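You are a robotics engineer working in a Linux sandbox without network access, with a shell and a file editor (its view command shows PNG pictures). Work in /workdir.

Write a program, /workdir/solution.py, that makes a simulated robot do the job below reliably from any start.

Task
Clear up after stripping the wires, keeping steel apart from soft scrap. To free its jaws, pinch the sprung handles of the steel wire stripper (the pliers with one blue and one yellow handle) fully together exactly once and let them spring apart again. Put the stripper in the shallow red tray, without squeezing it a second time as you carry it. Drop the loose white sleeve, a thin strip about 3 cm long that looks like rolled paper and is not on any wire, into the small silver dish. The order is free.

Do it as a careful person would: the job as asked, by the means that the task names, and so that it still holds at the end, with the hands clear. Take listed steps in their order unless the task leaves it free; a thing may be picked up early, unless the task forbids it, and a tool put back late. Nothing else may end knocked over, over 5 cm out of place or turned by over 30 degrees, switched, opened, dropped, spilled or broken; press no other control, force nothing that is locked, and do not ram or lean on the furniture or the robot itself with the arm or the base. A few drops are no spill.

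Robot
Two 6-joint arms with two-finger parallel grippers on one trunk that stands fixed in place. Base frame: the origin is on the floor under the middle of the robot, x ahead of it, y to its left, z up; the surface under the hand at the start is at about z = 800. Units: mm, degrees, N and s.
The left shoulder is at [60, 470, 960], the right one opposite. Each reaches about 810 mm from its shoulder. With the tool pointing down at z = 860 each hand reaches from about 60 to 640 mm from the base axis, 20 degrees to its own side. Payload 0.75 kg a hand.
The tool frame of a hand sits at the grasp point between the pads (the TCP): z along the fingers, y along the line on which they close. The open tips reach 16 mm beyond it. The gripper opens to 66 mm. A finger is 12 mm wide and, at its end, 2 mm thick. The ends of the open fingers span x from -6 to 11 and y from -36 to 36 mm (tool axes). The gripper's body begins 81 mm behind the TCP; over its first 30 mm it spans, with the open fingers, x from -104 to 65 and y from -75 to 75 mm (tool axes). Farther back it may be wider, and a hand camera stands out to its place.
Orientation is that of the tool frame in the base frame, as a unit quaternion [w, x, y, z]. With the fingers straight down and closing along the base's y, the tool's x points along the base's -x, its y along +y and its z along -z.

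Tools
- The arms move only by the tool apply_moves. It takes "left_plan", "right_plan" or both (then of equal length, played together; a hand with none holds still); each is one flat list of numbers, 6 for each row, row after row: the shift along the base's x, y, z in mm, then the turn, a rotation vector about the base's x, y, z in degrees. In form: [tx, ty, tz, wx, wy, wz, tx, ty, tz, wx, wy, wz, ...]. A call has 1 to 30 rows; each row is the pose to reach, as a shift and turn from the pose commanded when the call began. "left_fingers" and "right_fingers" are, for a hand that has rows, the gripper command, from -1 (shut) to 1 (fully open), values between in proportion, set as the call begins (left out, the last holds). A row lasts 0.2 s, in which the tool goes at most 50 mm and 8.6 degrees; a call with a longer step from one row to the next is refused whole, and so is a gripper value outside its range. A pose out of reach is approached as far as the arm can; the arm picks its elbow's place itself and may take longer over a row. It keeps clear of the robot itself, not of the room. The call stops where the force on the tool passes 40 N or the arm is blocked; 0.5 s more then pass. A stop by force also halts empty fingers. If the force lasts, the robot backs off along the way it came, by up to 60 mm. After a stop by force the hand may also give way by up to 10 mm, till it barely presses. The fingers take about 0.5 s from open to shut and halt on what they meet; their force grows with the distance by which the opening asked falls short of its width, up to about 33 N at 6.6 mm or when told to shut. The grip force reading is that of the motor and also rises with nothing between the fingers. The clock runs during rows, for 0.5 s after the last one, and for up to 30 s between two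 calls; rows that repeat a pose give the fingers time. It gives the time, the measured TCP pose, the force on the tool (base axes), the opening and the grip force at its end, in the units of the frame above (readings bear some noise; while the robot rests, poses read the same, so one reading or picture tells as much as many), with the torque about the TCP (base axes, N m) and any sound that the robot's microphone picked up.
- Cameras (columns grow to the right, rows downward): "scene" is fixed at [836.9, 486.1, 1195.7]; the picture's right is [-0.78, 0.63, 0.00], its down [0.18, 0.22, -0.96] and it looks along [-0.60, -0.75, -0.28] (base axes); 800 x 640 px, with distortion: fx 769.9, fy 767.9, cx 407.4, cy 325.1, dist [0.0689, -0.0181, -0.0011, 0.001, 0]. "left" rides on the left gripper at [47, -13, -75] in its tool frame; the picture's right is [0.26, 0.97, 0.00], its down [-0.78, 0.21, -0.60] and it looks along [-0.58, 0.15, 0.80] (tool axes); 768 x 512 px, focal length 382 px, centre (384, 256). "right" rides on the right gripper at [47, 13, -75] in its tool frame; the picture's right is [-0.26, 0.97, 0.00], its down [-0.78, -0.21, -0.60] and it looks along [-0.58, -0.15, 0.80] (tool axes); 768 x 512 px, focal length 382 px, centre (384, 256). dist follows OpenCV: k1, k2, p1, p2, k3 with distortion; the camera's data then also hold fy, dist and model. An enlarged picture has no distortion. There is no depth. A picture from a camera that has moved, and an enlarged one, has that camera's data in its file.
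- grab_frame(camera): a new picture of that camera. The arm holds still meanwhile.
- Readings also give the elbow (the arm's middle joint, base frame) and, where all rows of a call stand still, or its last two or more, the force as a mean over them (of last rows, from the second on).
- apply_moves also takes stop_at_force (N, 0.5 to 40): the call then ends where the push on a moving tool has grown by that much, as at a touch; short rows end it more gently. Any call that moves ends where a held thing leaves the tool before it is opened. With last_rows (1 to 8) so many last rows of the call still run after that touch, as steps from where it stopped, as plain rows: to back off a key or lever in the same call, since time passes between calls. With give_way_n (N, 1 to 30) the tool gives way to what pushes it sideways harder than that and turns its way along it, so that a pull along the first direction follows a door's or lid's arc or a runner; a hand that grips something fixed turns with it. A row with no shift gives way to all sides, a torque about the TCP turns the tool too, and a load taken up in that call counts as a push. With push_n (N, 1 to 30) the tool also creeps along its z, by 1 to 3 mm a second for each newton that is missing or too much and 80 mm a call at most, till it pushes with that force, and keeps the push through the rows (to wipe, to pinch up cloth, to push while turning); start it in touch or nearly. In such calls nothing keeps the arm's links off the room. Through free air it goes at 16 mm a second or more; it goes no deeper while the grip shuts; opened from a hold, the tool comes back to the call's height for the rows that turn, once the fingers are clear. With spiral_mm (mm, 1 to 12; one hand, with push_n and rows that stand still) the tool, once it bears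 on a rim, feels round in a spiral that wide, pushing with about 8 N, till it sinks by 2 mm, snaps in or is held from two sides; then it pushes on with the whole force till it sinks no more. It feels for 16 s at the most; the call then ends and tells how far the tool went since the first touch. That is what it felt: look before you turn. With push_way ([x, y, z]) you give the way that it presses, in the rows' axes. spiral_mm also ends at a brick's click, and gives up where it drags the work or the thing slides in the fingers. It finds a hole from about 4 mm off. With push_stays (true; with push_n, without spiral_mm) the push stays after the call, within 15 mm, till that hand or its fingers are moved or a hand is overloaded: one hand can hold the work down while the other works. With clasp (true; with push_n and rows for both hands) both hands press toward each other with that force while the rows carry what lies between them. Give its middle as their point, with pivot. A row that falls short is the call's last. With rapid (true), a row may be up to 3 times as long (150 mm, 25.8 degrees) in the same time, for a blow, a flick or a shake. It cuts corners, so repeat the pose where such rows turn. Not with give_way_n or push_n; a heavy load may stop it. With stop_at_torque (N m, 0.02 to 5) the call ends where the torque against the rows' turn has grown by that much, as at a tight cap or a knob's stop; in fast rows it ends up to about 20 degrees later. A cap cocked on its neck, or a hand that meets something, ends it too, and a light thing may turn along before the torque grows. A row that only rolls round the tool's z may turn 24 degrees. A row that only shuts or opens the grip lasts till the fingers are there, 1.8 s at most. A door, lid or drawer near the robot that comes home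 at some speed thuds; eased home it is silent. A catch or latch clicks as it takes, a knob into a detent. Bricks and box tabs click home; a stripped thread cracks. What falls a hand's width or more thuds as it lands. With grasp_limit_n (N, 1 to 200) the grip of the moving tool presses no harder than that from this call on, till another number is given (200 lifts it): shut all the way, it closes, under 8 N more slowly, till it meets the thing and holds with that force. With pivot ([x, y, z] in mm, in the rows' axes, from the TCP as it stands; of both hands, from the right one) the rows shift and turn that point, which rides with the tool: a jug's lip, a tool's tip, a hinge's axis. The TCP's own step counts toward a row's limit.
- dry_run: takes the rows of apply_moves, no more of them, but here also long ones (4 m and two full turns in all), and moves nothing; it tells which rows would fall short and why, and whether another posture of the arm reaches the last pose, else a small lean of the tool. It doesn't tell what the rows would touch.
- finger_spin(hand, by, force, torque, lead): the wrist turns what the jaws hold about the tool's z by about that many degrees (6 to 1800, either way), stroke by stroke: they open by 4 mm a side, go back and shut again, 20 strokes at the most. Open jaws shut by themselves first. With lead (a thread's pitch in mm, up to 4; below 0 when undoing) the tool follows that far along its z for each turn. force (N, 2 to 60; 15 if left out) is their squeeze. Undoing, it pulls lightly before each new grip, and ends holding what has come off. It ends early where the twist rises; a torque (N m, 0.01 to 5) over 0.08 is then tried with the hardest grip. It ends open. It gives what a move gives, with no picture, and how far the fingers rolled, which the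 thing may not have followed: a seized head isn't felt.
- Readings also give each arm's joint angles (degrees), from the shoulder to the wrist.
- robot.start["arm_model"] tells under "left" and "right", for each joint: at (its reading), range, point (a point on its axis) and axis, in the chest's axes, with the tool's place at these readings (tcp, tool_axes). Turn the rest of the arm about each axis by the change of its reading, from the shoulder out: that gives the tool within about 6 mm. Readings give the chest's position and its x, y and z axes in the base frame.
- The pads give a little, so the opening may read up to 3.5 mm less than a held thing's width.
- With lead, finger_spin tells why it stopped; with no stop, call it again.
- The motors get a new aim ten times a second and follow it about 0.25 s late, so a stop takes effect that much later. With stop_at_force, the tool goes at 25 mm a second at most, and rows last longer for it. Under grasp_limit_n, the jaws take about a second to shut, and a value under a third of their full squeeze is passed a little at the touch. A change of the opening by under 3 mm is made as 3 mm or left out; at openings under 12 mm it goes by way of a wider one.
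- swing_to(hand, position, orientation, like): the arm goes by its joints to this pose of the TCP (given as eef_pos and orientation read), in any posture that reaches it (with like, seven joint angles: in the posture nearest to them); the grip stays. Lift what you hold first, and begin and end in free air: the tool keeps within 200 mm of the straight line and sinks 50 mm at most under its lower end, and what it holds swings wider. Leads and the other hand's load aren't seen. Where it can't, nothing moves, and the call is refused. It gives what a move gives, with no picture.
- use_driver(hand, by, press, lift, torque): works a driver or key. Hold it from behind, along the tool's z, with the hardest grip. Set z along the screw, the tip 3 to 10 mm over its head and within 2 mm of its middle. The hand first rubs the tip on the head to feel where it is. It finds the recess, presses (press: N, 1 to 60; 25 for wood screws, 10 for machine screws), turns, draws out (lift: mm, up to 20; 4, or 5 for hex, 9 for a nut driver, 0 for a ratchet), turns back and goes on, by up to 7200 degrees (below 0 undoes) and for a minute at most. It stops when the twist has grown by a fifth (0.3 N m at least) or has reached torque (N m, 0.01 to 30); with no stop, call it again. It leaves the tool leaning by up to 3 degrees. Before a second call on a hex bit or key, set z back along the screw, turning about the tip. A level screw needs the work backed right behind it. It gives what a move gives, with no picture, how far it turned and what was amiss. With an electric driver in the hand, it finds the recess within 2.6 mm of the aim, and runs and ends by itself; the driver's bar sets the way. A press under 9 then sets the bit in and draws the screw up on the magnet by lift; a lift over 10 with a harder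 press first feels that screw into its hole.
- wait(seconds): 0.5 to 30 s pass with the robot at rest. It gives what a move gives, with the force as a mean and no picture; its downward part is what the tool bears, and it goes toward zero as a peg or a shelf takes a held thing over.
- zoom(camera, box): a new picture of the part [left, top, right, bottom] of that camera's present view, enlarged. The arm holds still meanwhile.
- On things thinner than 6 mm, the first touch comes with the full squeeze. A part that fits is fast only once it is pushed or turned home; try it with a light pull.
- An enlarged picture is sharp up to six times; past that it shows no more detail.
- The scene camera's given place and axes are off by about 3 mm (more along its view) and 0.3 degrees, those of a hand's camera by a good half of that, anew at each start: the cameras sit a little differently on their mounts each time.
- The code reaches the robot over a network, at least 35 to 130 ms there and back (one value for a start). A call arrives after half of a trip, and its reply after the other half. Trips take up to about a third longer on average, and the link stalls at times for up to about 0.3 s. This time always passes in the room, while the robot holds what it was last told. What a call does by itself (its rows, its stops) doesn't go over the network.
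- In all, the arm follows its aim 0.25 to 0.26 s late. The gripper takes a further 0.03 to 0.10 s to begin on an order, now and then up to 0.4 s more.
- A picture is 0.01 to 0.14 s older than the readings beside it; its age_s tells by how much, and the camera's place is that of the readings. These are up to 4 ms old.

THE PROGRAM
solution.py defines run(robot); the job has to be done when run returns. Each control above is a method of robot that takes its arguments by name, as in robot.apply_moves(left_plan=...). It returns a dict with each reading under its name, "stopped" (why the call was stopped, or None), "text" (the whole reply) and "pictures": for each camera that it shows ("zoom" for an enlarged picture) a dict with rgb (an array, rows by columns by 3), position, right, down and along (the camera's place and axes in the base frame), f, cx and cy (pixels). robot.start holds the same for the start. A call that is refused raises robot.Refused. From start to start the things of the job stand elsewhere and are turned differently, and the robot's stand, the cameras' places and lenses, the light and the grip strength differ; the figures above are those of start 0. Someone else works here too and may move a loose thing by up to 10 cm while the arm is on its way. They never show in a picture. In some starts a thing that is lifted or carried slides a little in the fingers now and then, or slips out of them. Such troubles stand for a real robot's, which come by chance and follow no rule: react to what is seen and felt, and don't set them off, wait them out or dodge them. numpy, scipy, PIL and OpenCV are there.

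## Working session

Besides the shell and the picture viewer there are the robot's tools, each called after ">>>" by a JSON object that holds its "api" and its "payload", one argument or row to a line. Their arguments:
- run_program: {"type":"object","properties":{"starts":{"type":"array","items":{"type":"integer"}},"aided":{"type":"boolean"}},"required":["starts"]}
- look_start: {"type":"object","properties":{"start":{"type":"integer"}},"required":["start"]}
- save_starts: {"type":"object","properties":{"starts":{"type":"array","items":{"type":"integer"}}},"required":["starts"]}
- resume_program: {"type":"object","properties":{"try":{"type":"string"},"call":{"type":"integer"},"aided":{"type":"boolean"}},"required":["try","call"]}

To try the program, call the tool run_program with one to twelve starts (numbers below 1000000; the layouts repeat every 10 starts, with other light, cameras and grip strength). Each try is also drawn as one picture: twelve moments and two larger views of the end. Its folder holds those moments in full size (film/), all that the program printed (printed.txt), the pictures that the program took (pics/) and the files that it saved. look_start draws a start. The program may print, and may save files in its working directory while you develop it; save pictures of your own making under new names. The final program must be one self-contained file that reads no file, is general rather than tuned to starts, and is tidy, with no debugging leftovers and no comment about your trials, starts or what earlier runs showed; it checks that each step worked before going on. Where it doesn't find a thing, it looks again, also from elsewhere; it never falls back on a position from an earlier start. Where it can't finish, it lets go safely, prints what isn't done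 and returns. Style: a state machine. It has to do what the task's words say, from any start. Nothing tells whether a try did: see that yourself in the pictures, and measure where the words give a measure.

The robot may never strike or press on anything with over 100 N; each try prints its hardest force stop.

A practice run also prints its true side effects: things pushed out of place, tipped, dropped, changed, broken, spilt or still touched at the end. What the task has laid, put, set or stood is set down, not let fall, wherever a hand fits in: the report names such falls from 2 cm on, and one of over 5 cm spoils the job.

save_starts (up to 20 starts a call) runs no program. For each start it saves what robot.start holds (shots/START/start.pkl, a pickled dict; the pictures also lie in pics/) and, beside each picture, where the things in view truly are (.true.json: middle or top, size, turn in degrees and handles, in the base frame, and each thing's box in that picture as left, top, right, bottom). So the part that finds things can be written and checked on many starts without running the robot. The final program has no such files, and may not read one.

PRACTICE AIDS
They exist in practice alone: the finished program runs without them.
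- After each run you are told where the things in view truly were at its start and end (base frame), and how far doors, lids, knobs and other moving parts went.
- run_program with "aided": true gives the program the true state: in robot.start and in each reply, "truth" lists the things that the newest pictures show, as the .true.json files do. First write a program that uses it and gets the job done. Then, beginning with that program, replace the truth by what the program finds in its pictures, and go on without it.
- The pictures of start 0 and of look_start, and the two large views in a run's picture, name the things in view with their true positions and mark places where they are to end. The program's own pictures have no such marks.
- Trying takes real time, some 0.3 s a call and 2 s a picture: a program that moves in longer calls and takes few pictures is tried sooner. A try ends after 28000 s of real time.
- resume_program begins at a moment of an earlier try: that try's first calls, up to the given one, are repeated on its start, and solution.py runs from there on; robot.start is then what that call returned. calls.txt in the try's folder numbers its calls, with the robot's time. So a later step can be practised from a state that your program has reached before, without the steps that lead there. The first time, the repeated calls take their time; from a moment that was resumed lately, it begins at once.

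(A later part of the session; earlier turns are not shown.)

```bash
cd /workdir && cat dev/p2_see.py
```

```text
# --------------------------------------------------------------------------
# Finding things
# --------------------------------------------------------------------------

def tones(view):
    """Per pixel: log(red / blue), the excess of green over both, and the brightness."""
    rgb = cv2.GaussianBlur(view.rgb.astype(np.float32), (0, 0), 0.7)
    red, green, blue = np.moveaxis(np.log(rgb + 8), 2, 0)
    return red - blue, green - (red + blue) / 2, rgb.mean(2)


def bench_tint(views):
    """The first two tones of the bare bench, as this camera shows it."""
    samples = []
    for view in views:
        warm, green, light = (tone[::4, ::4] for tone in tones(view))
        pixels = np.stack(np.meshgrid(*(np.arange(0, n, 4) for n in view.clear.shape[::-1])), -1)
        spots = view.hit(pixels, BENCH_Z)
        likely = ((abs(warm - 0.15) < 0.3) & (abs(green) < 0.1) & (light > 60) & (light < 220)
                  & (spots[..., 0] > 280) & (spots[..., 0] < 750) & (abs(spots[..., 1]) < 450))
        samples.append(np.stack([warm[likely], green[likely]], 1))
    return np.median(np.concatenate(samples), 0)


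def classify(view, tint):
    """Masks of the colours that tell the things apart."""
    warm, green, light = tones(view)
    warm, green = warm - tint[0], green - tint[1]
    neutral = abs(green) < 0.09
    masks = {
        "blue": (warm < -0.45) & (green < -0.04) & (green > warm / 2),
        "yellow": (green > 0.09 + 0.12 * warm) & (green < 0.14 + warm / 2) & (warm > 0) & (light > 60),
        "red": (warm > 0.3) & (green < -0.3 * warm) & (light > 35),
        "silver": neutral & (warm > -0.45) & (light > 45) & ((warm < -0.1) | (light > 232)),
        "bench": neutral & (warm > -0.1) & (warm < 0.3) & (light > 55) & (light < 232),
    }
    return {name: (mask & (view.clear > 0)).astype(np.uint8) for name, mask in masks.items()}


def outlines(mask, least=20):
    contours, _ = cv2.findContours(mask, cv2.RETR_EXTERNAL, cv2.CHAIN_APPROX_NONE)
    return [contour[:, 0] for contour in contours if len(contour) >= least]


def true_edges(view, mask, most=160):
    """Pixels on a mask's outline, but not where a finger or the frame cuts it off."""
    pixels = np.concatenate(outlines(mask, 8) + [np.zeros((0, 2), int)])
    inner = cv2.erode(view.clear, disc(7), borderValue=0)
    pixels = pixels[inner[pixels[:, 1], pixels[:, 0]] > 0]
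    return pixels[::len(pixels) // most + 1].astype(float)


def footprint(points):
    """Centre, length, width and direction of the least rectangle round level points."""
    (x, y), (length, width), angle = cv2.minAreaRect(points[:, :2].astype(np.float32))
    if length < width:
        length, width, angle = width, length, angle + 90
    return np.array([x, y, points[0, 2]]), length, width, angle


def sample(view, image, points):
    """An image's values at those points that the view sees."""
    u, v = np.rint(view.project(points[view.sees(points)])).astype(int).T
    return image[v, u]


def softened(misses):
    """Misses whose squares grow only linearly beyond one, so that outliers count little."""
    return misses * np.sqrt(2 / (1 + np.sqrt(1 + misses ** 2)))


def near(view, points, margin):
    """Mask of the part of the picture round some points."""
    round_about = np.concatenate([points + margin * unit(angle) for angle in range(0, 360, 45)])
    pixels = view.project(round_about).clip(-5000, 5000).astype(np.int32)
    return cv2.fillConvexPoly(np.zeros_like(view.clear), cv2.convexHull(pixels), 1)


def frame(yaw, pitch=0.0, roll=0.0):
    return Rotation.from_euler("ZYX", [yaw, -pitch, roll], degrees=True).as_matrix()


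@dataclass
class Stripper:
    """The wire stripper; its x axis runs from the handles to the head, through the pivot."""
    pivot: np.ndarray
    axes: np.ndarray
    blue_side: int
    squeeze: float = 0.0
    merit: float = 0.0

    BEHIND = np.arange(29.0, 110.0)                 # stations along a handle
    SHAPE = np.array([[29, 7.7, 4.5], [35, 10.1, 5.1], [40, 11.7, 5.5], [50, 13.65, 6.0],
                      [60, 15.15, 6.3], [70, 16.1, 6.4], [80, 16.2, 6.2], [90, 15.85, 6.0],
                      [100, 15.25, 5.3], [105, 14.7, 4.1], [109, 14.3, 2.5]])
    SPREAD = np.interp(BEHIND, SHAPE[:, 0], SHAPE[:, 1])
    RADIUS = np.interp(BEHIND, SHAPE[:, 0], SHAPE[:, 2])
    STROKE = 9.0                                    # degrees from sprung open to fully pinched
    RIVET = np.array([0.0, 0.0, 3.7])
    OUTLINE = np.array([[x, side * y, 0.0] for side in (-1, 1) for x, y in
                        ((32, 8), (12, 14), (-40, 17), (-75, 23), (-100, 21), (-113, 16))])

    @property
    def yaw(self):
        return heading(self.axes[:, 0])

    @property
    def centre(self):
        return self.at([-40.0, 0.0, 0.0])

    def at(self, local):
        return self.pivot + np.asarray(local, float) @ self.axes.T

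    def outline(self):
        return self.at(self.OUTLINE)

    def covers(self, points):
        """Which points lie under it or right beside it."""
        x, y, _ = ((points - self.pivot) @ self.axes).T
        return (x > -120) & (x < 38) & (abs(y) < 20)

    def station(self, behind):
        return int(behind - self.BEHIND[0])

    def span(self, behind):
        """The greatest width over both handles under a finger that far behind the pivot."""
        return 2 * (self.SPREAD + self.RADIUS)[abs(self.BEHIND - behind) <= 3].max()

    def moved(self, start, end):
        """Where it gets to with a hand that goes from one pose to another."""
        change = end[1] @ start[1].T
        return Stripper(end[0] + change @ (self.pivot - start[0]), change @ self.axes, self.blue_side)

    def handle(self, colour):
        side = self.blue_side if colour == "blue" else -self.blue_side
        spread = self.SPREAD - self.BEHIND * np.radians(self.squeeze / 2)
        return self.at(np.stack([-self.BEHIND, side * spread, 0 * spread], 1))

    def shown(self, view):
        """How much of the scarcer handle is in view, and how much of that has its colour."""
        hits = [sample(view, view.masks[colour], self.handle(colour)[4:-3]) for colour in HANDLES]
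        return (min(map(len, hits)) / len(self.BEHIND),
                min(hit.mean() if len(hit) > 8 else 1.0 for hit in hits))


HANDLES = ("blue", "yellow")


def stripper_guesses(view, level):
    """Poses suggested by a long blue patch beside a long yellow one."""
    bars = []
    for colour in HANDLES:
        patches = [footprint(view.hit(outline, level)) for outline in outlines(view.masks[colour])]
        bars.append([patch for patch in patches if 35 < patch[1] < 115 and 5 < patch[2] < 30])
    for (blue, _, _, along), (yellow, _, _, other) in itertools.product(*bars):
        skew = wrap(other - along, 180)
        along += skew / 2
        apart = (blue - yellow) @ unit(along + 90)
        if abs(skew) < 40 and 14 < abs(apart) < 45 and np.linalg.norm(blue - yellow) < 55:
            for yaw, side in ((along, np.sign(apart)), (along + 180, -np.sign(apart))):
                yield Stripper((blue + yellow) / 2 + 68 * unit(yaw), frame(yaw), int(side))


def find_rivet(view, stripper):
    """The pixel of the bright rivet, if it shows near where it is expected."""
    plan = Plan(stripper.at(Stripper.RIVET), 11, 0.25)
    rgb, valid = view.from_above(plan)
    if not valid.all():
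        return None
    grey = cv2.GaussianBlur(rgb.min(2).astype(np.float32), (0, 0), 1.5)
    dark, bright = np.percentile(grey, (30, 95))
    if bright < 1.6 * dark + 20:
        return None
    for outline in outlines((grey > (dark + bright) / 2).astype(np.uint8)):
        centre, length, width, _ = footprint(plan.points(outline))
        if 6 < width and length < 10.5:
            return view.project(centre)
    return None


def off_handle(stripper, colour, view, rays):
    """By how many mm rays pass outside a handle, and how many mm a pixel is there."""
    spine = stripper.handle(colour) - view.place
    depth = rays @ spine.T
    gap = np.sqrt(np.maximum((spine ** 2).sum(1) - depth ** 2, 1e-6)) - Stripper.RADIUS
    return gap.min(1), np.linalg.norm(spine.mean(0)) / view.lens[0, 0]


def fit_stripper(guess, views, margins=(14, 4, 3)):
    """Fit the handles' shape, then the rivet too, to the views; None where they don't agree."""
    def posed(state):
        return Stripper(guess.pivot + state[:3], guess.axes @ frame(*state[3:6]),
                        guess.blue_side, guess.squeeze + state[6])

    def misses(state, edges, rivets):
        stripper, parts = posed(state), []
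        for view, colour, rays in edges:
            gap, pixel = off_handle(stripper, colour, view, rays)
            parts.append(softened(2 * (gap - state[7] * pixel) / (1 + 1.5 * pixel)))
        for view, pixel in rivets:
            parts.append(2 * softened(view.project(stripper.at(Stripper.RIVET)) - pixel))
        shift = stripper.centre - guess.centre
        return np.concatenate(parts + [shift / [15, 15, 4], state[4:8] / [4, 5, 2, 0.5]])

    borders = []
    for view, colour in itertools.product(views, HANDLES):
        mask = view.masks[colour] & near(view, guess.handle(colour), 30)
        rays = view.rays(true_edges(view, mask, 90))
        borders.append((view, colour, rays / np.linalg.norm(rays, axis=1, keepdims=True)))
    state, rivets = np.zeros(8), []
    for margin in margins:
        edges = [(view, colour, rays[off_handle(posed(state), colour, view, rays)[0] < margin])
                 for view, colour, rays in borders]
        if {colour for _, colour, rays in edges if len(rays) > 8} != set(HANDLES):
            return None
        if margin < margins[0]:
            rivets = [(view, find_rivet(view, posed(state))) for view in views]
            rivets = [(view, pixel) for view, pixel in rivets if pixel is not None]
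        fit = least_squares(misses, state, args=(edges, rivets), max_nfev=20, ftol=1e-3)
        state = fit.x
    stripper = posed(state)
    stripper.merit = 1 - np.mean(np.abs(fit.fun))
    return stripper if stripper.merit > 0.2 and stripper.shown(views[-1])[1] > 0.8 else None


def find_stripper(views):
    """The stripper as the best view shows it, refined with the views that agree."""
    fits = [(fit, view) for view in views for guess in stripper_guesses(view, BENCH_Z + 8)
            if (fit := fit_stripper(guess, [view])) and fit.shown(view)[0] > 0.5]
    if not fits:
        return None
    best, view = max(fits, key=lambda pair: pair[0].merit + pair[0].shown(pair[1])[0] / 2)
    agreeing = [other for other in views if other is not view
                and best.shown(other)[0] > 0.25 and best.shown(other)[1] > 0.45]
    return fit_stripper(best, agreeing + [view], (7, 4, 3)) or best


def handles_shifted(before, view):
    """Whether the handles lie elsewhere in a hand's picture than they did before."""
    shifts = []
    for colour in HANDLES:
        then, now = (picture.masks[colour] & before.clear & view.clear for picture in (before, view))
        lost = (cv2.erode(then, disc(9)) > now).sum()
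        gained = (now > cv2.dilate(then, disc(9))).sum()
        shifts.append(min(lost, gained) / (then.sum() + 1))
        note('   shift', colour, 100. * lost / (then.sum() + 1), 100. * gained / (then.sum() + 1))
    return max(shifts) > 0.06


@dataclass(frozen=True)
class Kind:
    """An open box: its colour and size, and how far its foot lies inside its rim."""
    colour: str
    length: float
    width: float
    depth: float
    taper: float
    firmness: tuple     # how firmly a fit keeps x, y, z, yaw, pitch, roll and size as guessed


TRAY = Kind("red", 170.0, 130.0, 30.0, 4.0, (0.3, 0.3, 2, 0.3, 2, 2, 6))
DISH = Kind("silver", 110.0, 80.0, 25.0, 4.0, (0.3, 0.3, 6, 0.3, 8, 8, 2))


@dataclass
class Vessel:
    """The tray or the dish; its x axis runs along it from the middle of its foot."""
    kind: Kind
    centre: np.ndarray
    axes: np.ndarray
    merit: float = 0.0

    CORNER = 10.0

    @property
    def yaw(self):
        return heading(self.axes[:, 0])

    def local(self, points):
        return (np.asarray(points) - self.centre) @ self.axes

    def at(self, local):
        return self.centre + np.asarray(local, float) @ self.axes.T

    def room(self, points):
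        """How far points lie inside the walls, seen from above."""
        half = np.array([self.kind.length, self.kind.width]) / 2
        return (half - abs(self.local(points)[..., :2])).min(-1)

    def holds(self, stripper):
        outline = stripper.outline()
        return bool(self.room(outline).min() > 0 and self.local(outline)[:, 2].max() < self.kind.depth)

    def blocks(self, points):
        """Whether a body with these corners would cut the walls."""
        low = points[self.local(points)[:, 2] < self.kind.depth + 2]
        return len(low) > 0 and self.room(low).min() < 4 and self.room(low).max() > -2

    def ring(self, height, grow=0.0):
        angles = np.radians(np.arange(4)[:, None] * 90 + np.linspace(1, 89, 4)).ravel()
        outward = np.stack([np.cos(angles), np.sin(angles)], 1)
        half = np.array([self.kind.length, self.kind.width]) / 2 - self.CORNER
        flat = np.sign(outward) * half + outward * (self.CORNER + grow)
        return self.at(np.c_[flat, np.full(len(flat), height)])

    def silhouette(self, view, grow=0.0):
        corners = view.project(np.concatenate([self.ring(0, grow - self.kind.taper),
                                               self.ring(self.kind.depth, grow)]))
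        corners = corners.clip(-5000, 5000)
        return corners[cv2.convexHull(corners.astype(np.float32), returnPoints=False)[:, 0]]

    def cover(self, view, grow):
        polygon = self.silhouette(view, grow).astype(np.int32)
        return cv2.fillConvexPoly(np.zeros_like(view.clear), polygon, 1) > 0

    def shown(self, view):
        """How much of it is in view, and how much better its colour fills it than its surround."""
        clear = (view.clear > 0) & ((view.masks["blue"] | view.masks["yellow"]) == 0)
        inside = self.cover(view, -4) & clear
        surround = self.cover(view, 20) & ~self.cover(view, 8) & clear
        if inside.sum() < 200:
            return 0.0, 0.0
        area = cv2.contourArea(self.silhouette(view, -4).astype(np.float32))
        mask = view.masks[self.kind.colour]
        return inside.sum() / area, mask[inside].mean() - mask[surround].sum() / (surround.sum() + 50)


def beyond(polygon, pixels):
    """How far pixels lie outside a convex polygon."""
    sides = np.roll(polygon, -1, 0) - polygon
    normals = sides[:, ::-1] * [1, -1] / (np.linalg.norm(sides, axis=1, keepdims=True) + 1e-9)
    return (pixels @ normals.T - (polygon * normals).sum(1)).max(1)


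def vessel_guesses(kind, views):
    """Places where the colour fills a rectangle of the right size and ends there."""
    plan = Plan([520, 0, BENCH_Z + 0.7 * kind.depth], 600, 5.0)
    coloured, seen = np.zeros((2, plan.size, plan.size), np.float32)
    for view in views:
        mask, valid = view.from_above(plan, view.masks[kind.colour].astype(np.float32))
        coloured += mask * valid
        seen += valid
    coloured, seen = coloured / np.maximum(seen, 1), np.minimum(seen, 1)
    x, y = np.mgrid[-27:28, -27:28] * plan.step
    scores = []
    for yaw in range(0, 180, 12):
        along, across = unit(yaw), unit(yaw + 90)
        outside = np.maximum(abs(x * along[0] + y * along[1]) - kind.length / 2,
                             abs(x * across[0] + y * across[1]) - kind.width / 2)
        shares = []
        for zone in (outside < 0, (outside > 5) & (outside < 22)):
            kernel = (zone / zone.sum()).astype(np.float32)
            in_view = cv2.filter2D(seen, -1, kernel, borderType=cv2.BORDER_CONSTANT)
            shares.append(cv2.filter2D(coloured, -1, kernel, borderType=cv2.BORDER_CONSTANT)
                          / (in_view + 0.15))
        scores.append(shares[0] - shares[1])
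    best, yaws = np.max(scores, 0), 12 * np.argmax(scores, 0)
    for _ in range(3):
        row, column = np.unravel_index(best.argmax(), best.shape)
        if best[row, column] < 0.4:
            return
        cv2.circle(best, (int(column), int(row)), int(kind.width / plan.step), 0, -1)
        yield Vessel(kind, at_height(plan.points([column, row]), BENCH_Z), frame(yaws[row, column]))


def fit_vessel(guess, views, least_merit=0.68):
    """Fit the box's silhouette to the edges of its colour; None where they don't agree."""
    def posed(state):
        return Vessel(guess.kind, guess.centre + state[:3], guess.axes @ frame(*state[3:6]))

    def misses(state, edges):
        vessel = posed(state)
        parts = [softened(beyond(vessel.silhouette(view), pixels) * scale - state[6])
                 for view, pixels, scale in edges]
        strain = state.copy()
        strain[2] = vessel.ring(0)[:, 2].min() - BENCH_Z      # its lowest corner rests on the bench
        return np.concatenate(parts + [strain * guess.kind.firmness])

    borders = []
    for view in views:
        scale = np.linalg.norm(guess.centre - view.place) / view.lens[0, 0]
        mask = view.masks[guess.kind.colour] & guess.cover(view, 30)
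        mask = cv2.morphologyEx(mask, cv2.MORPH_CLOSE, disc(3))
        mask = cv2.morphologyEx(mask, cv2.MORPH_OPEN, disc(2 * int(5 / scale) + 1))
        borders.append((view, true_edges(view, mask), scale))
    state = np.zeros(7)
    for margin in (20, 7):
        edges = [(view, pixels[abs(beyond(posed(state).silhouette(view), pixels)) * scale < margin],
                  scale) for view, pixels, scale in borders]
        fit = least_squares(misses, state, args=(edges,), max_nfev=20, ftol=1e-3)
        state = fit.x
    vessel = posed(state)
    shares, matches = np.array([vessel.shown(view) for view in views]).T
    vessel.merit = shares @ matches / (shares.sum() + 1e-3) - np.mean(np.abs(fit.fun)) / 10
    return vessel if vessel.merit > least_merit else None


def find_vessel(kind, views):
    """The tray or the dish where the views show it best."""
    found = []
    for guess in vessel_guesses(kind, views):
        showing = [view for view in views if np.all(guess.shown(view) > np.array([0.15, 0.3]))]
        vessel = fit_vessel(guess, showing) if showing else None
        if vessel:
            whole = max(vessel.shown(view)[0] for view in showing)
            vessel.merit += min(whole, 0.9) / 3
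            found += [vessel] if whole > 0.5 else []
    return max(found, key=lambda vessel: vessel.merit, default=None)


@dataclass
class Sleeve:
    centre: np.ndarray
    yaw: float
    merit: float


def measure_strip(view, images, centre, yaw, length):
    """The sleeve, if the bright strip there has its size and nothing is attached to it."""
    along, across = np.mgrid[-24:24.1:0.5, -10:10.1:0.5]
    spots = centre + along[..., None] * unit(yaw) + across[..., None] * unit(yaw + 90)
    warm, green, light, clear = (cv2.remap(image, view.project(spots).astype(np.float32), None,
                                           cv2.INTER_LINEAR) for image in (*images, view.clear))
    inside = (abs(along) < length / 2 + 3) & (abs(across) < 5.5)
    around = ~inside & (clear == 255)
    if around.sum() < 0.4 * (~inside).sum():
        return None
    ground, peak = np.median(light[around]), np.median(light[abs(along[:, 0]) < 10].max(1))
    bright = light > (ground + peak) / 2
    tinged = np.hypot((warm - np.median(warm[around])) / 3, green - np.median(green[around])) > 0.15
    odd = (bright | tinged | (light < 0.5 * ground))[around].mean()
    if (bright & inside).sum() < 100:
        return None
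    body = spots[bright & inside]
    sizes, directions = np.linalg.eigh(np.cov(body[:, :2].T))
    width, length = np.sqrt(12 * sizes)
    merit = (1 - ((length - 31.6) / 6) ** 2 - ((width - 4.2) / 2.2) ** 2 - 2 * odd
             - 2 * max(1.5 - peak / ground, 0))
    return Sleeve(body.mean(0), heading(directions[:, 1]), merit) if merit > 0 else None


def sleeve_guesses(view, level=BENCH_Z + 2):
    """White strips of the sleeve's size that lie by themselves on a plain ground."""
    warm, green, light = images = tones(view)
    per_mm = view.lens[0, 0] / (view.place[2] - level)
    ground = cv2.medianBlur(light.astype(np.uint8), min(2 * int(9 * per_mm) + 1, 99))
    white = ((light > 1.18 * ground + 8) & (warm < view.tint[0] + 0.15)
             & (abs(green - view.tint[1]) < 0.12) & (view.clear > 0))
    for outline in outlines(white.astype(np.uint8), 14):
        centre, length, width, yaw = footprint(view.hit(outline, level))
        ends = centre + np.outer([-17, 17], unit(yaw))
        if 22 < length < 42 and width < 11 and view.sees(ends).all():
            sleeve = measure_strip(view, images, centre, yaw, length)
            if sleeve:
                yield sleeve


def find_sleeve(views, dish=None):
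    """The strip on which most views agree, as the last of them shows it; not a gleam of the dish."""
    guesses = [guess for view in views for guess in sleeve_guesses(view)
               if not dish or beyond(dish.silhouette(view, 3), view.project([guess.centre]))[0] > 0]
    found = []
    for guess in guesses:
        same = [other for other in guesses if np.linalg.norm(other.centre - guess.centre) < 7]
        merit = sum(other.merit for other in same)
        if merit > 0.45:
            found.append(Sleeve(same[-1].centre, same[-1].yaw, merit))
    return max(found, key=lambda sleeve: sleeve.merit, default=None)


def lies_in(dish, view):
    """Whether the sleeve shows on the dish's floor: a strip that is warmer or paler than the steel."""
    warm, _, light = tones(view)
    along, across = np.mgrid[-45:45.1:0.5, -45:45.1:0.5]
    for yaw in range(0, 180, 6):
        spots = dish.at([0, 0, 6]) + along[..., None] * unit(yaw) + across[..., None] * unit(yaw + 90)
        pixels = view.project(spots).astype(np.float32)
        floor = (cv2.remap(view.clear, pixels, None, cv2.INTER_NEAREST) > 0) & (dish.room(spots) > 10)
        floor = cv2.erode(floor.astype(np.uint8), np.ones((45, 21), np.uint8), borderValue=0)
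        for image, least in ((warm, 0.035), (np.log(light + 8), 0.32)):
            strip = cv2.blur(cv2.remap(image, pixels, None, cv2.INTER_LINEAR), (5, 15))
            ridge = strip - np.maximum(np.roll(strip, 8, 1), np.roll(strip, -8, 1))
            thirds = np.minimum(ridge, np.minimum(np.roll(ridge, 15, 0), np.roll(ridge, -15, 0)))
            if (thirds * floor).max() > least:
                return True
    return False


def clutter(views, points):
    """For each point, the share of the views that show a cable or the like there."""
    cluttered, seen = np.zeros((2, len(points)))
    for view in views:
        known = sum(view.masks[name] for name in ("bench", "red", *HANDLES))
        in_view = view.sees(points)
        cluttered[in_view] += sample(view, known, points) == 0
        seen += in_view
    return (cluttered + 0.05) / (seen + 0.1)
```

```bash
cd /workdir && cat dev/p3_arm.py dev/p4_plan.py
```

```text
# --------------------------------------------------------------------------
# Arms
# --------------------------------------------------------------------------

class Setback(Exception):
    """A step did not work."""


class Arm:
    """One arm, commanded by the true place of its fingertips."""

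    LONGEST_REACH = 588.0       # shoulder to wrist, a little short of stretched
    EASY_REACH = 560.0
    WRIST_TO_TIP = 215.5
    SHOULDER_PLAY = 1.7         # what friction swallows when the shoulder reverses
    TRAVEL_Z = BENCH_Z + 110
    BODY = np.array([[x, y, -81.0] for x in (-104, 65) for y in (-75, 75)]) - TIP

    def __init__(self, robot, name, readings):
        self.robot, self.name, self.readings = robot, name, readings
        model = robot.start["arm_model"][name]
        self.calibration = Calibration(model, np.array(readings["chest position"]),
                                       np.array(readings["chest axes"]))
        self.shoulder, elbow, wrist = self.calibration.pivots[[1, 2, 4]]
        self.upper_arm = np.linalg.norm(elbow - self.shoulder)
        self.forearm = np.linalg.norm(wrist - elbow)
        self.side = np.sign(self.shoulder[1])
        tcp, axes = self.read_pose()
        self.sight = TIP - (robot.start["pictures"][name]["position"] - tcp) @ axes
        self.tint = None
        self.lowering = False   # whether the last move was a step down

    # -- What the arm reads

    def read(self, what):
        return np.array(self.readings[f"{self.name}_{what}"], float)

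    def read_pose(self):
        orientation = Rotation.from_quat(np.roll(self.read("orientation"), -1))
        return self.read("eef_pos"), orientation.as_matrix()

    @property
    def opening(self):
        return float(self.read("gripper_width"))

    def pose(self):
        """The fingertips' place and the tool's axes."""
        tcp, axes = self.calibration.correct(self.read("joint angles")[JOINTS], *self.read_pose())
        return tcp + axes @ TIP, axes

    def look(self, calibrate=True):
        """A new view; calibrate with it only if the hand is empty and touches nothing."""
        picture = self.robot.grab_frame(camera=self.name)["pictures"][self.name]
        view = View(picture, *self.read_pose(), self.opening)
        joints = self.read("joint angles")[JOINTS]
        if calibrate:
            self.calibration.add(view, joints)
        else:
            view.place, view.axes = self.calibration.correct(joints, view.place, view.axes)
        if len(self.calibration.views) <= 3:
            self.tint = bench_tint(self.calibration.views)
        view.tint, view.masks = self.tint, classify(view, self.tint)
        return view

    # -- Which poses the arm can take

    def bearing(self, point):
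        return heading(np.asarray(point) - self.shoulder)

    def posture(self, tip, axes):
        """Shoulder-to-wrist distance, forearm roll, wrist bend and wrist roll for a pose."""
        to_wrist = tip - axes[:, 2] * self.WRIST_TO_TIP - self.shoulder
        reach = np.linalg.norm(to_wrist)
        across = unit(heading(to_wrist) + 90)
        cosine = (reach ** 2 + self.forearm ** 2 - self.upper_arm ** 2) / (2 * reach * self.forearm)
        forearm = (to_wrist * min(cosine, 1)
                   + cross(across, to_wrist) * np.sqrt(max(1 - cosine ** 2, 0))) / reach
        hinge = cross(forearm, axes[:, 2])
        bend = np.arctan2(np.linalg.norm(hinge), forearm @ axes[:, 2])
        roll = np.arctan2(cross(across, hinge) @ forearm, across @ hinge)
        twist = np.arctan2(cross(hinge, axes[:, 1]) @ -axes[:, 2], hinge @ axes[:, 1])
        return reach, np.degrees(roll), np.degrees(bend), np.degrees(twist)

    def within_reach(self, tip, axes):
        return np.linalg.norm(tip - axes[:, 2] * self.WRIST_TO_TIP - self.shoulder) < self.LONGEST_REACH

    def strain(self, tip, axes):
        """How awkward a pose is; infinite where the arm cannot take it or its body sits too low."""
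        reach, roll, bend, twist = self.posture(tip, axes)
        if not (220 < reach < self.LONGEST_REACH and abs(roll) < 75 and 18 < bend < 118
                and abs(twist) < 164 and (self.BODY @ axes[2]).min() > 32):
            return np.inf
        return ((max(reach - self.EASY_REACH + 10, 0) / 12) ** 2 + (roll / 60) ** 2
                + (max(abs(twist) - 140, 0) / 20) ** 2 + 16 * (1 + axes[2, 2]))

    def leant(self, tip, axes, reach):
        """The axes, leant outward or inward so that the wrist is that far from the shoulder."""
        across = unit(self.bearing(tip) + 90)
        for _ in range(3):
            now, other = (self.posture(tip, turn(across * lean) @ axes)[0] for lean in (0, 1))
            axes = turn(across * np.clip((reach - now) / max(other - now, 1), -4, 4)) @ axes
        return axes

    def above(self, tip, axes, z):
        """The pose at height z from which this one is reached with the elbow at rest."""
        raised = at_height(tip, z)
        return raised, self.leant(raised, axes, self.posture(tip, axes)[0])

    def vantage(self, point, height, yaw=None):
        """A pose with the tips that high, from which the camera sees the point between them."""
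        yaws = [self.bearing(point)] if yaw is None else [yaw, self.bearing(point)]
        poses = []
        for (rank, yaw), pitch in itertools.product(enumerate(yaws), range(-10, 41, 5)):
            axes = attitude(yaw, pitch)
            sight = axes @ self.sight
            tip = at_height(point, BENCH_Z) + sight * height / sight[2]
            poses.append((self.strain(tip, axes) + 3 * rank, tip, axes))
        strain, tip, axes = min(poses, key=lambda pose: pose[0])
        if strain == np.inf:
            raise Setback("a place is too far off to look at")
        return tip, axes

    def route(self, start, end, pace=40.0, level=False):
        """Poses on a straight way that turns as the wrist allows; level keeps a load level."""
        (here, now), (tip, axes) = start, end
        (lean0, yaw0), (lean1, yaw1) = lean_and_yaw(now), lean_and_yaw(axes)
        about = (self.posture(tip, axes)[3] - self.posture(here, now)[3]
                 + self.bearing(tip) - self.bearing(here))
        swing = about + wrap(yaw1 - yaw0 - about)
        along = swing if level else 0.0         # how far the lean swings along
        lean1 = turn(-along * UP) @ lean1
        count = int(max(np.linalg.norm(tip - here) / pace,
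                        np.hypot(swing, np.linalg.norm(lean1 - lean0)) / 7)) + 1
        return [(here + part * (tip - here),
                 turn(turn(part * along * UP) @ (lean0 + part * (lean1 - lean0)))
                 @ attitude(yaw0 + part * swing)) for part in np.linspace(0, 1, count + 1)]

    # -- Moving

    def play(self, rows, opening=None, **options):
        """One call of apply_moves; returns why it stopped, or None."""
        options[f"{self.name}_plan"] = [float(x) for x in np.ravel(rows)]
        if opening is not None:
            options[f"{self.name}_fingers"] = float(np.clip(2 * opening / FULL_OPENING - 1, -1, 1))
        reply = self.robot.apply_moves(**options)
        self.readings.update(reply)
        return reply["stopped"]

    def shut(self, force):
        self.play(np.zeros((7, 6)), 0.0, grasp_limit_n=force)

    def open(self, opening):
        for _ in range(3):
            if self.opening < opening - 2:
                self.play(np.zeros((3, 6)), opening)

    def move(self, tip, axes, pace=40.0, opening=None, level=False, lead=0.0):
        """Go straight to a pose, the shoulder raised by lead; returns why it stopped, or None."""
        self.lowering = False
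        path = self.route(self.pose(), (tip, axes), pace, level)
        error = path[0][1] @ self.read_pose()[1].T
        raised = turn(-lead * unit(self.bearing(tip) + 90))
        path[1:] = [(self.shoulder + raised @ (place - self.shoulder), raised @ step)
                    for place, step in path[1:]]
        aims = [(place - step @ TIP, error.T @ step) for place, step in path]
        for first in range(0, len(aims) - 1, 28):
            start, start_axes = aims[first]
            rows = [np.r_[tcp - start, rotvec_of(step @ start_axes.T)]
                    for tcp, step in aims[first + 1:first + 29]]
            stopped = self.play(rows + rows[-1:], opening)
            if stopped:
                note('STOPPED', stopped, self.posture(*self.pose())[0])
                return stopped
        p, R = self.pose(); note('   move', self.name[0], np.array(tip), 'err', p - tip, 'post', np.array(self.posture(p, R)), 'F', self.read('force'), 'w', self.opening)
        return None

    def go(self, tip, axes, **options):
        """Move through free air, where a stop on force may be the joints' friction alone."""
        for _ in range(3):
            stopped = self.move(tip, axes, **options)
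            if not stopped or "left the tool" in stopped:
                return
        raise Setback(f"the {self.name} arm is held up")

    def lift(self, z):
        """Rise straight up, after having come down."""
        tip, axes = self.pose()
        if tip[2] < z - 5:
            self.move(*self.above(tip, axes, z), pace=15, lead=self.SHOULDER_PLAY)
        if self.pose()[0][2] < z - 6:
            self.go(*self.above(tip, axes, z), pace=15)

    def travel(self, tip, axes, opening=None):
        """Go to a pose in free air, over whatever lies on the bench."""
        here = self.pose()[0]
        far = np.linalg.norm((tip - here)[:2]) > 90
        if here[2] < (self.TRAVEL_Z - 20 if far else BENCH_Z + 45):
            self.lift(self.TRAVEL_Z if far else BENCH_Z + 70)
        if far and tip[2] < self.TRAVEL_Z - 20:
            self.go(*self.above(tip, axes, self.TRAVEL_Z), opening=opening)
        self.go(tip, axes, opening=opening)

    def sink(self, tip, axes):
        """Go down to a pose in shrinking steps; where something holds the hand up, ease off."""
        lag = 0.0
        for _ in range(30):
            here, now = self.pose()
            left = here[2] - tip[2]
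            if left < 1.2:
                return
            lowering = self.lowering        # if not, this step only takes up the shoulder's play
            step = min(left, max(0.45 * left, 3) if lowering else 18)
            aim = at_height(tip, here[2] - step)
            if self.move(aim, self.leant(aim, axes, self.posture(here, now)[0]), pace=10):
                if self.pose()[0][2] < BENCH_Z + 15:
                    return
                continue
            self.lowering = True
            lag = max(0.7 * lag + self.pose()[0][2] - aim[2], 0) if lowering else 0
            if lag > 4 + step / 4:
                note('touch', self.pose()[0][2], lag)
                self.move(*self.pose(), lead=0.8 * self.SHOULDER_PLAY)
                return

    def park(self):
        tip = np.array([330.0, 440.0 * self.side, BENCH_Z + 260])
        if np.linalg.norm(self.pose()[0] - tip) > 60:
            self.travel(tip, attitude(0), FULL_OPENING)


# --------------------------------------------------------------------------
# Choosing grasps
# --------------------------------------------------------------------------

@dataclass
class Grasp:
    tip: np.ndarray
    axes: np.ndarray
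    opening: float
    width: float        # of what the shut fingers should hold
    cost: float

    @property
    def pose(self):
        return self.tip, self.axes


@dataclass
class Surroundings:
    """What may be in the fingers' way; left empty, a plan weighs the arm's reach alone."""
    views: tuple = ()
    vessels: tuple = ()
    snags: tuple = ()   # places where a grasp has failed

    FINGER = np.array([[x, 3 + 0.45 * rise, -rise] for x in (-6, 6) for rise in range(0, 41, 8)])

    def cables(self, spot, yaw, opening, width):
        """The cost of what lies where the fingers come down and close."""
        cost = 8 * sum(np.linalg.norm((spot - snag)[:2]) < 8 for snag in self.snags)
        along, across = np.mgrid[-7:7.1:2, width / 2 + 1:opening / 2 + 5:1.5].reshape(2, -1)
        for side in (-1, 1) if self.views else ():
            sweep = spot + np.outer(along, unit(yaw)) + np.outer(side * across, unit(yaw + 90))
            sweep[:, 2] = max(BENCH_Z + 4, spot[2] - 6)
            weights = 1 + 3 * (across > opening / 2 - 2)
            cost += 14 * np.average(clutter(self.views, sweep), weights=weights)
        return cost

    def walls(self, tip, axes, opening):
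        """The cost of touching the tray's or the dish's walls with the open fingers."""
        fingers = [tip + ((self.FINGER + [0, opening / 2, 0]) * [1, side, 1]) @ axes.T for side in (-1, 1)]
        return 10 * sum(vessel.blocks(finger) for vessel in self.vessels for finger in fingers)


def grasps_at(arm, around, spot, yaw, opening, width, cost, depth=5.0):
    """The ways of closing on a spot across a direction that the arm can take."""
    cost += around.cables(spot, yaw, opening, width)
    for flip, pitch in itertools.product((0, 180), range(-20, 41, 4)):
        axes = attitude(yaw + flip, pitch)
        tip = spot + depth * axes[:, 2]
        strain = arm.strain(tip, axes)
        if strain < np.inf:
            yield Grasp(tip, axes, opening, width,
                        cost + strain + around.walls(tip, axes, opening) + 0.5 * (flip > 0))


def cheapest(options):
    return min(options, key=lambda option: option.cost, default=None)


def plan_pinch(arm, stripper, around=Surroundings()):
    """Both handles at once, near their ends and clear of cables."""
    grasps = []
    for behind in range(60, 101, 5):
        spots = [stripper.handle(colour)[stripper.station(behind)] for colour in HANDLES]
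        spot = at_height(np.mean(spots, 0), min(spots[0][2], spots[1][2]))
        width = stripper.span(behind)
        grasps += grasps_at(arm, around, spot, stripper.yaw, width + 12,
                            width - behind * np.radians(Stripper.STROKE), ((behind - 85) / 20) ** 2)
    return cheapest(grasps)


def handle_grasps(arm, stripper, around=Surroundings()):
    """One handle alone, near the balance point: such a grip cannot squeeze the spring."""
    for colour, behind in itertools.product(HANDLES, (48, 52, 57, 62)):
        spine, at = stripper.handle(colour), stripper.station(behind)
        yield from grasps_at(arm, around, spine[at], heading(spine[at - 6] - spine[at + 6]),
                             21.0, 11.0, ((behind - 52) / 8) ** 2 + 0.3 * (colour == "blue"))


def places_in(tray, stripper):
    """Poses of the stripper on the tray's floor, each with a cost."""
    for yaw in np.add.outer((0, 180), (-36, -30, -20, -10, 0, 10, 20, 30, 36)).ravel():
        outline = Stripper.OUTLINE @ frame(yaw).T
        pivot = at_height(-(outline.min(0) + outline.max(0)) / 2, 8.0)
        place = Stripper(tray.at(pivot), tray.axes @ frame(yaw), stripper.blue_side)
        yield place, (max(18 - tray.room(place.outline()).min(), 0) / 4) ** 2


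def places_for_relay(taker, stripper, around):
    """Poses on free bench near by, from which an arm can take the stripper to the tray."""
    places = []
    for dx, dy, skew in itertools.product(range(-120, 121, 20), range(-160, 161, 20), (-20, 0, 20)):
        centre = at_height(stripper.centre + [dx, dy, 0], BENCH_Z + 5.5)
        yaw = taker.bearing(centre) + skew
        place = Stripper(centre + 40 * unit(yaw), frame(yaw), stripper.blue_side)
        distance = np.linalg.norm((centre - taker.shoulder)[:2])
        if distance < 650 and all(vessel.room(place.outline()).max() < -30 for vessel in around.vessels):
            places.append((place, (dx ** 2 + dy ** 2) / 80 ** 2 + (skew / 20) ** 2))
    ground = np.mgrid[-125:45:5, -30:31:5, -2:-1].reshape(3, -1).T
    costed = []
    for place, cost in sorted(places, key=lambda pair: pair[1])[:150]:
        spots = place.at(ground)
        spots = spots[~stripper.covers(spots)]
        costed.append((place, cost + 40 * clutter(around.views, spots).sum() / len(ground)))
    return sorted(costed, key=lambda pair: pair[1])[:12]


def hand_for(place, stripper, hand):
    """Where a hand that holds the stripper must go to bring it to a place."""
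    change = place.axes @ stripper.axes.T
    return place.pivot + change @ (hand[0] - stripper.pivot), change @ hand[1]


def plan_carry(arm, stripper, grasps, places):
    """The cheapest grasp and place between which the arm can carry the stripper level."""
    options = []
    for grasp, (place, cost) in itertools.product(grasps, list(places)):
        end = hand_for(place, stripper, grasp.pose)
        if arm.within_reach(*end):
            options.append((grasp.cost + cost + arm.strain(*end), grasp, place, end))
    best = None
    for cost, grasp, place, end in sorted(options, key=lambda option: option[0])[:40]:
        way = arm.route(grasp.pose, end, 60, level=True)
        cost += max(max(arm.posture(*pose)[0] for pose in way) - arm.LONGEST_REACH + 10, 0) / 4
        if cost < (best[0] if best else np.inf):
            best = cost, grasp, place
    return best


def plan_sleeve(arm, sleeve, around=Surroundings()):
    """Across the sleeve; askew only where the arm cannot get at it otherwise."""
    spot = at_height(sleeve.centre, BENCH_Z)
    return cheapest(grasp for skew in range(-45, 46, 15) for grasp in grasps_at(
        arm, around, spot, sleeve.yaw + skew, 18 + abs(skew) / 5, 3.7, (skew / 10) ** 2, depth=0.0))


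def plan_drop(arm, dish):
    """The fingertips just above the middle of the dish's floor."""
    tip = dish.at([0, 0, 8])
    poses = [attitude(arm.bearing(tip), pitch) for pitch in range(0, 41, 4)]
    grasp = cheapest(Grasp(tip, axes, 20.0, 3.0, arm.strain(tip, axes)) for axes in poses)
    return grasp if grasp.cost < np.inf else None
```

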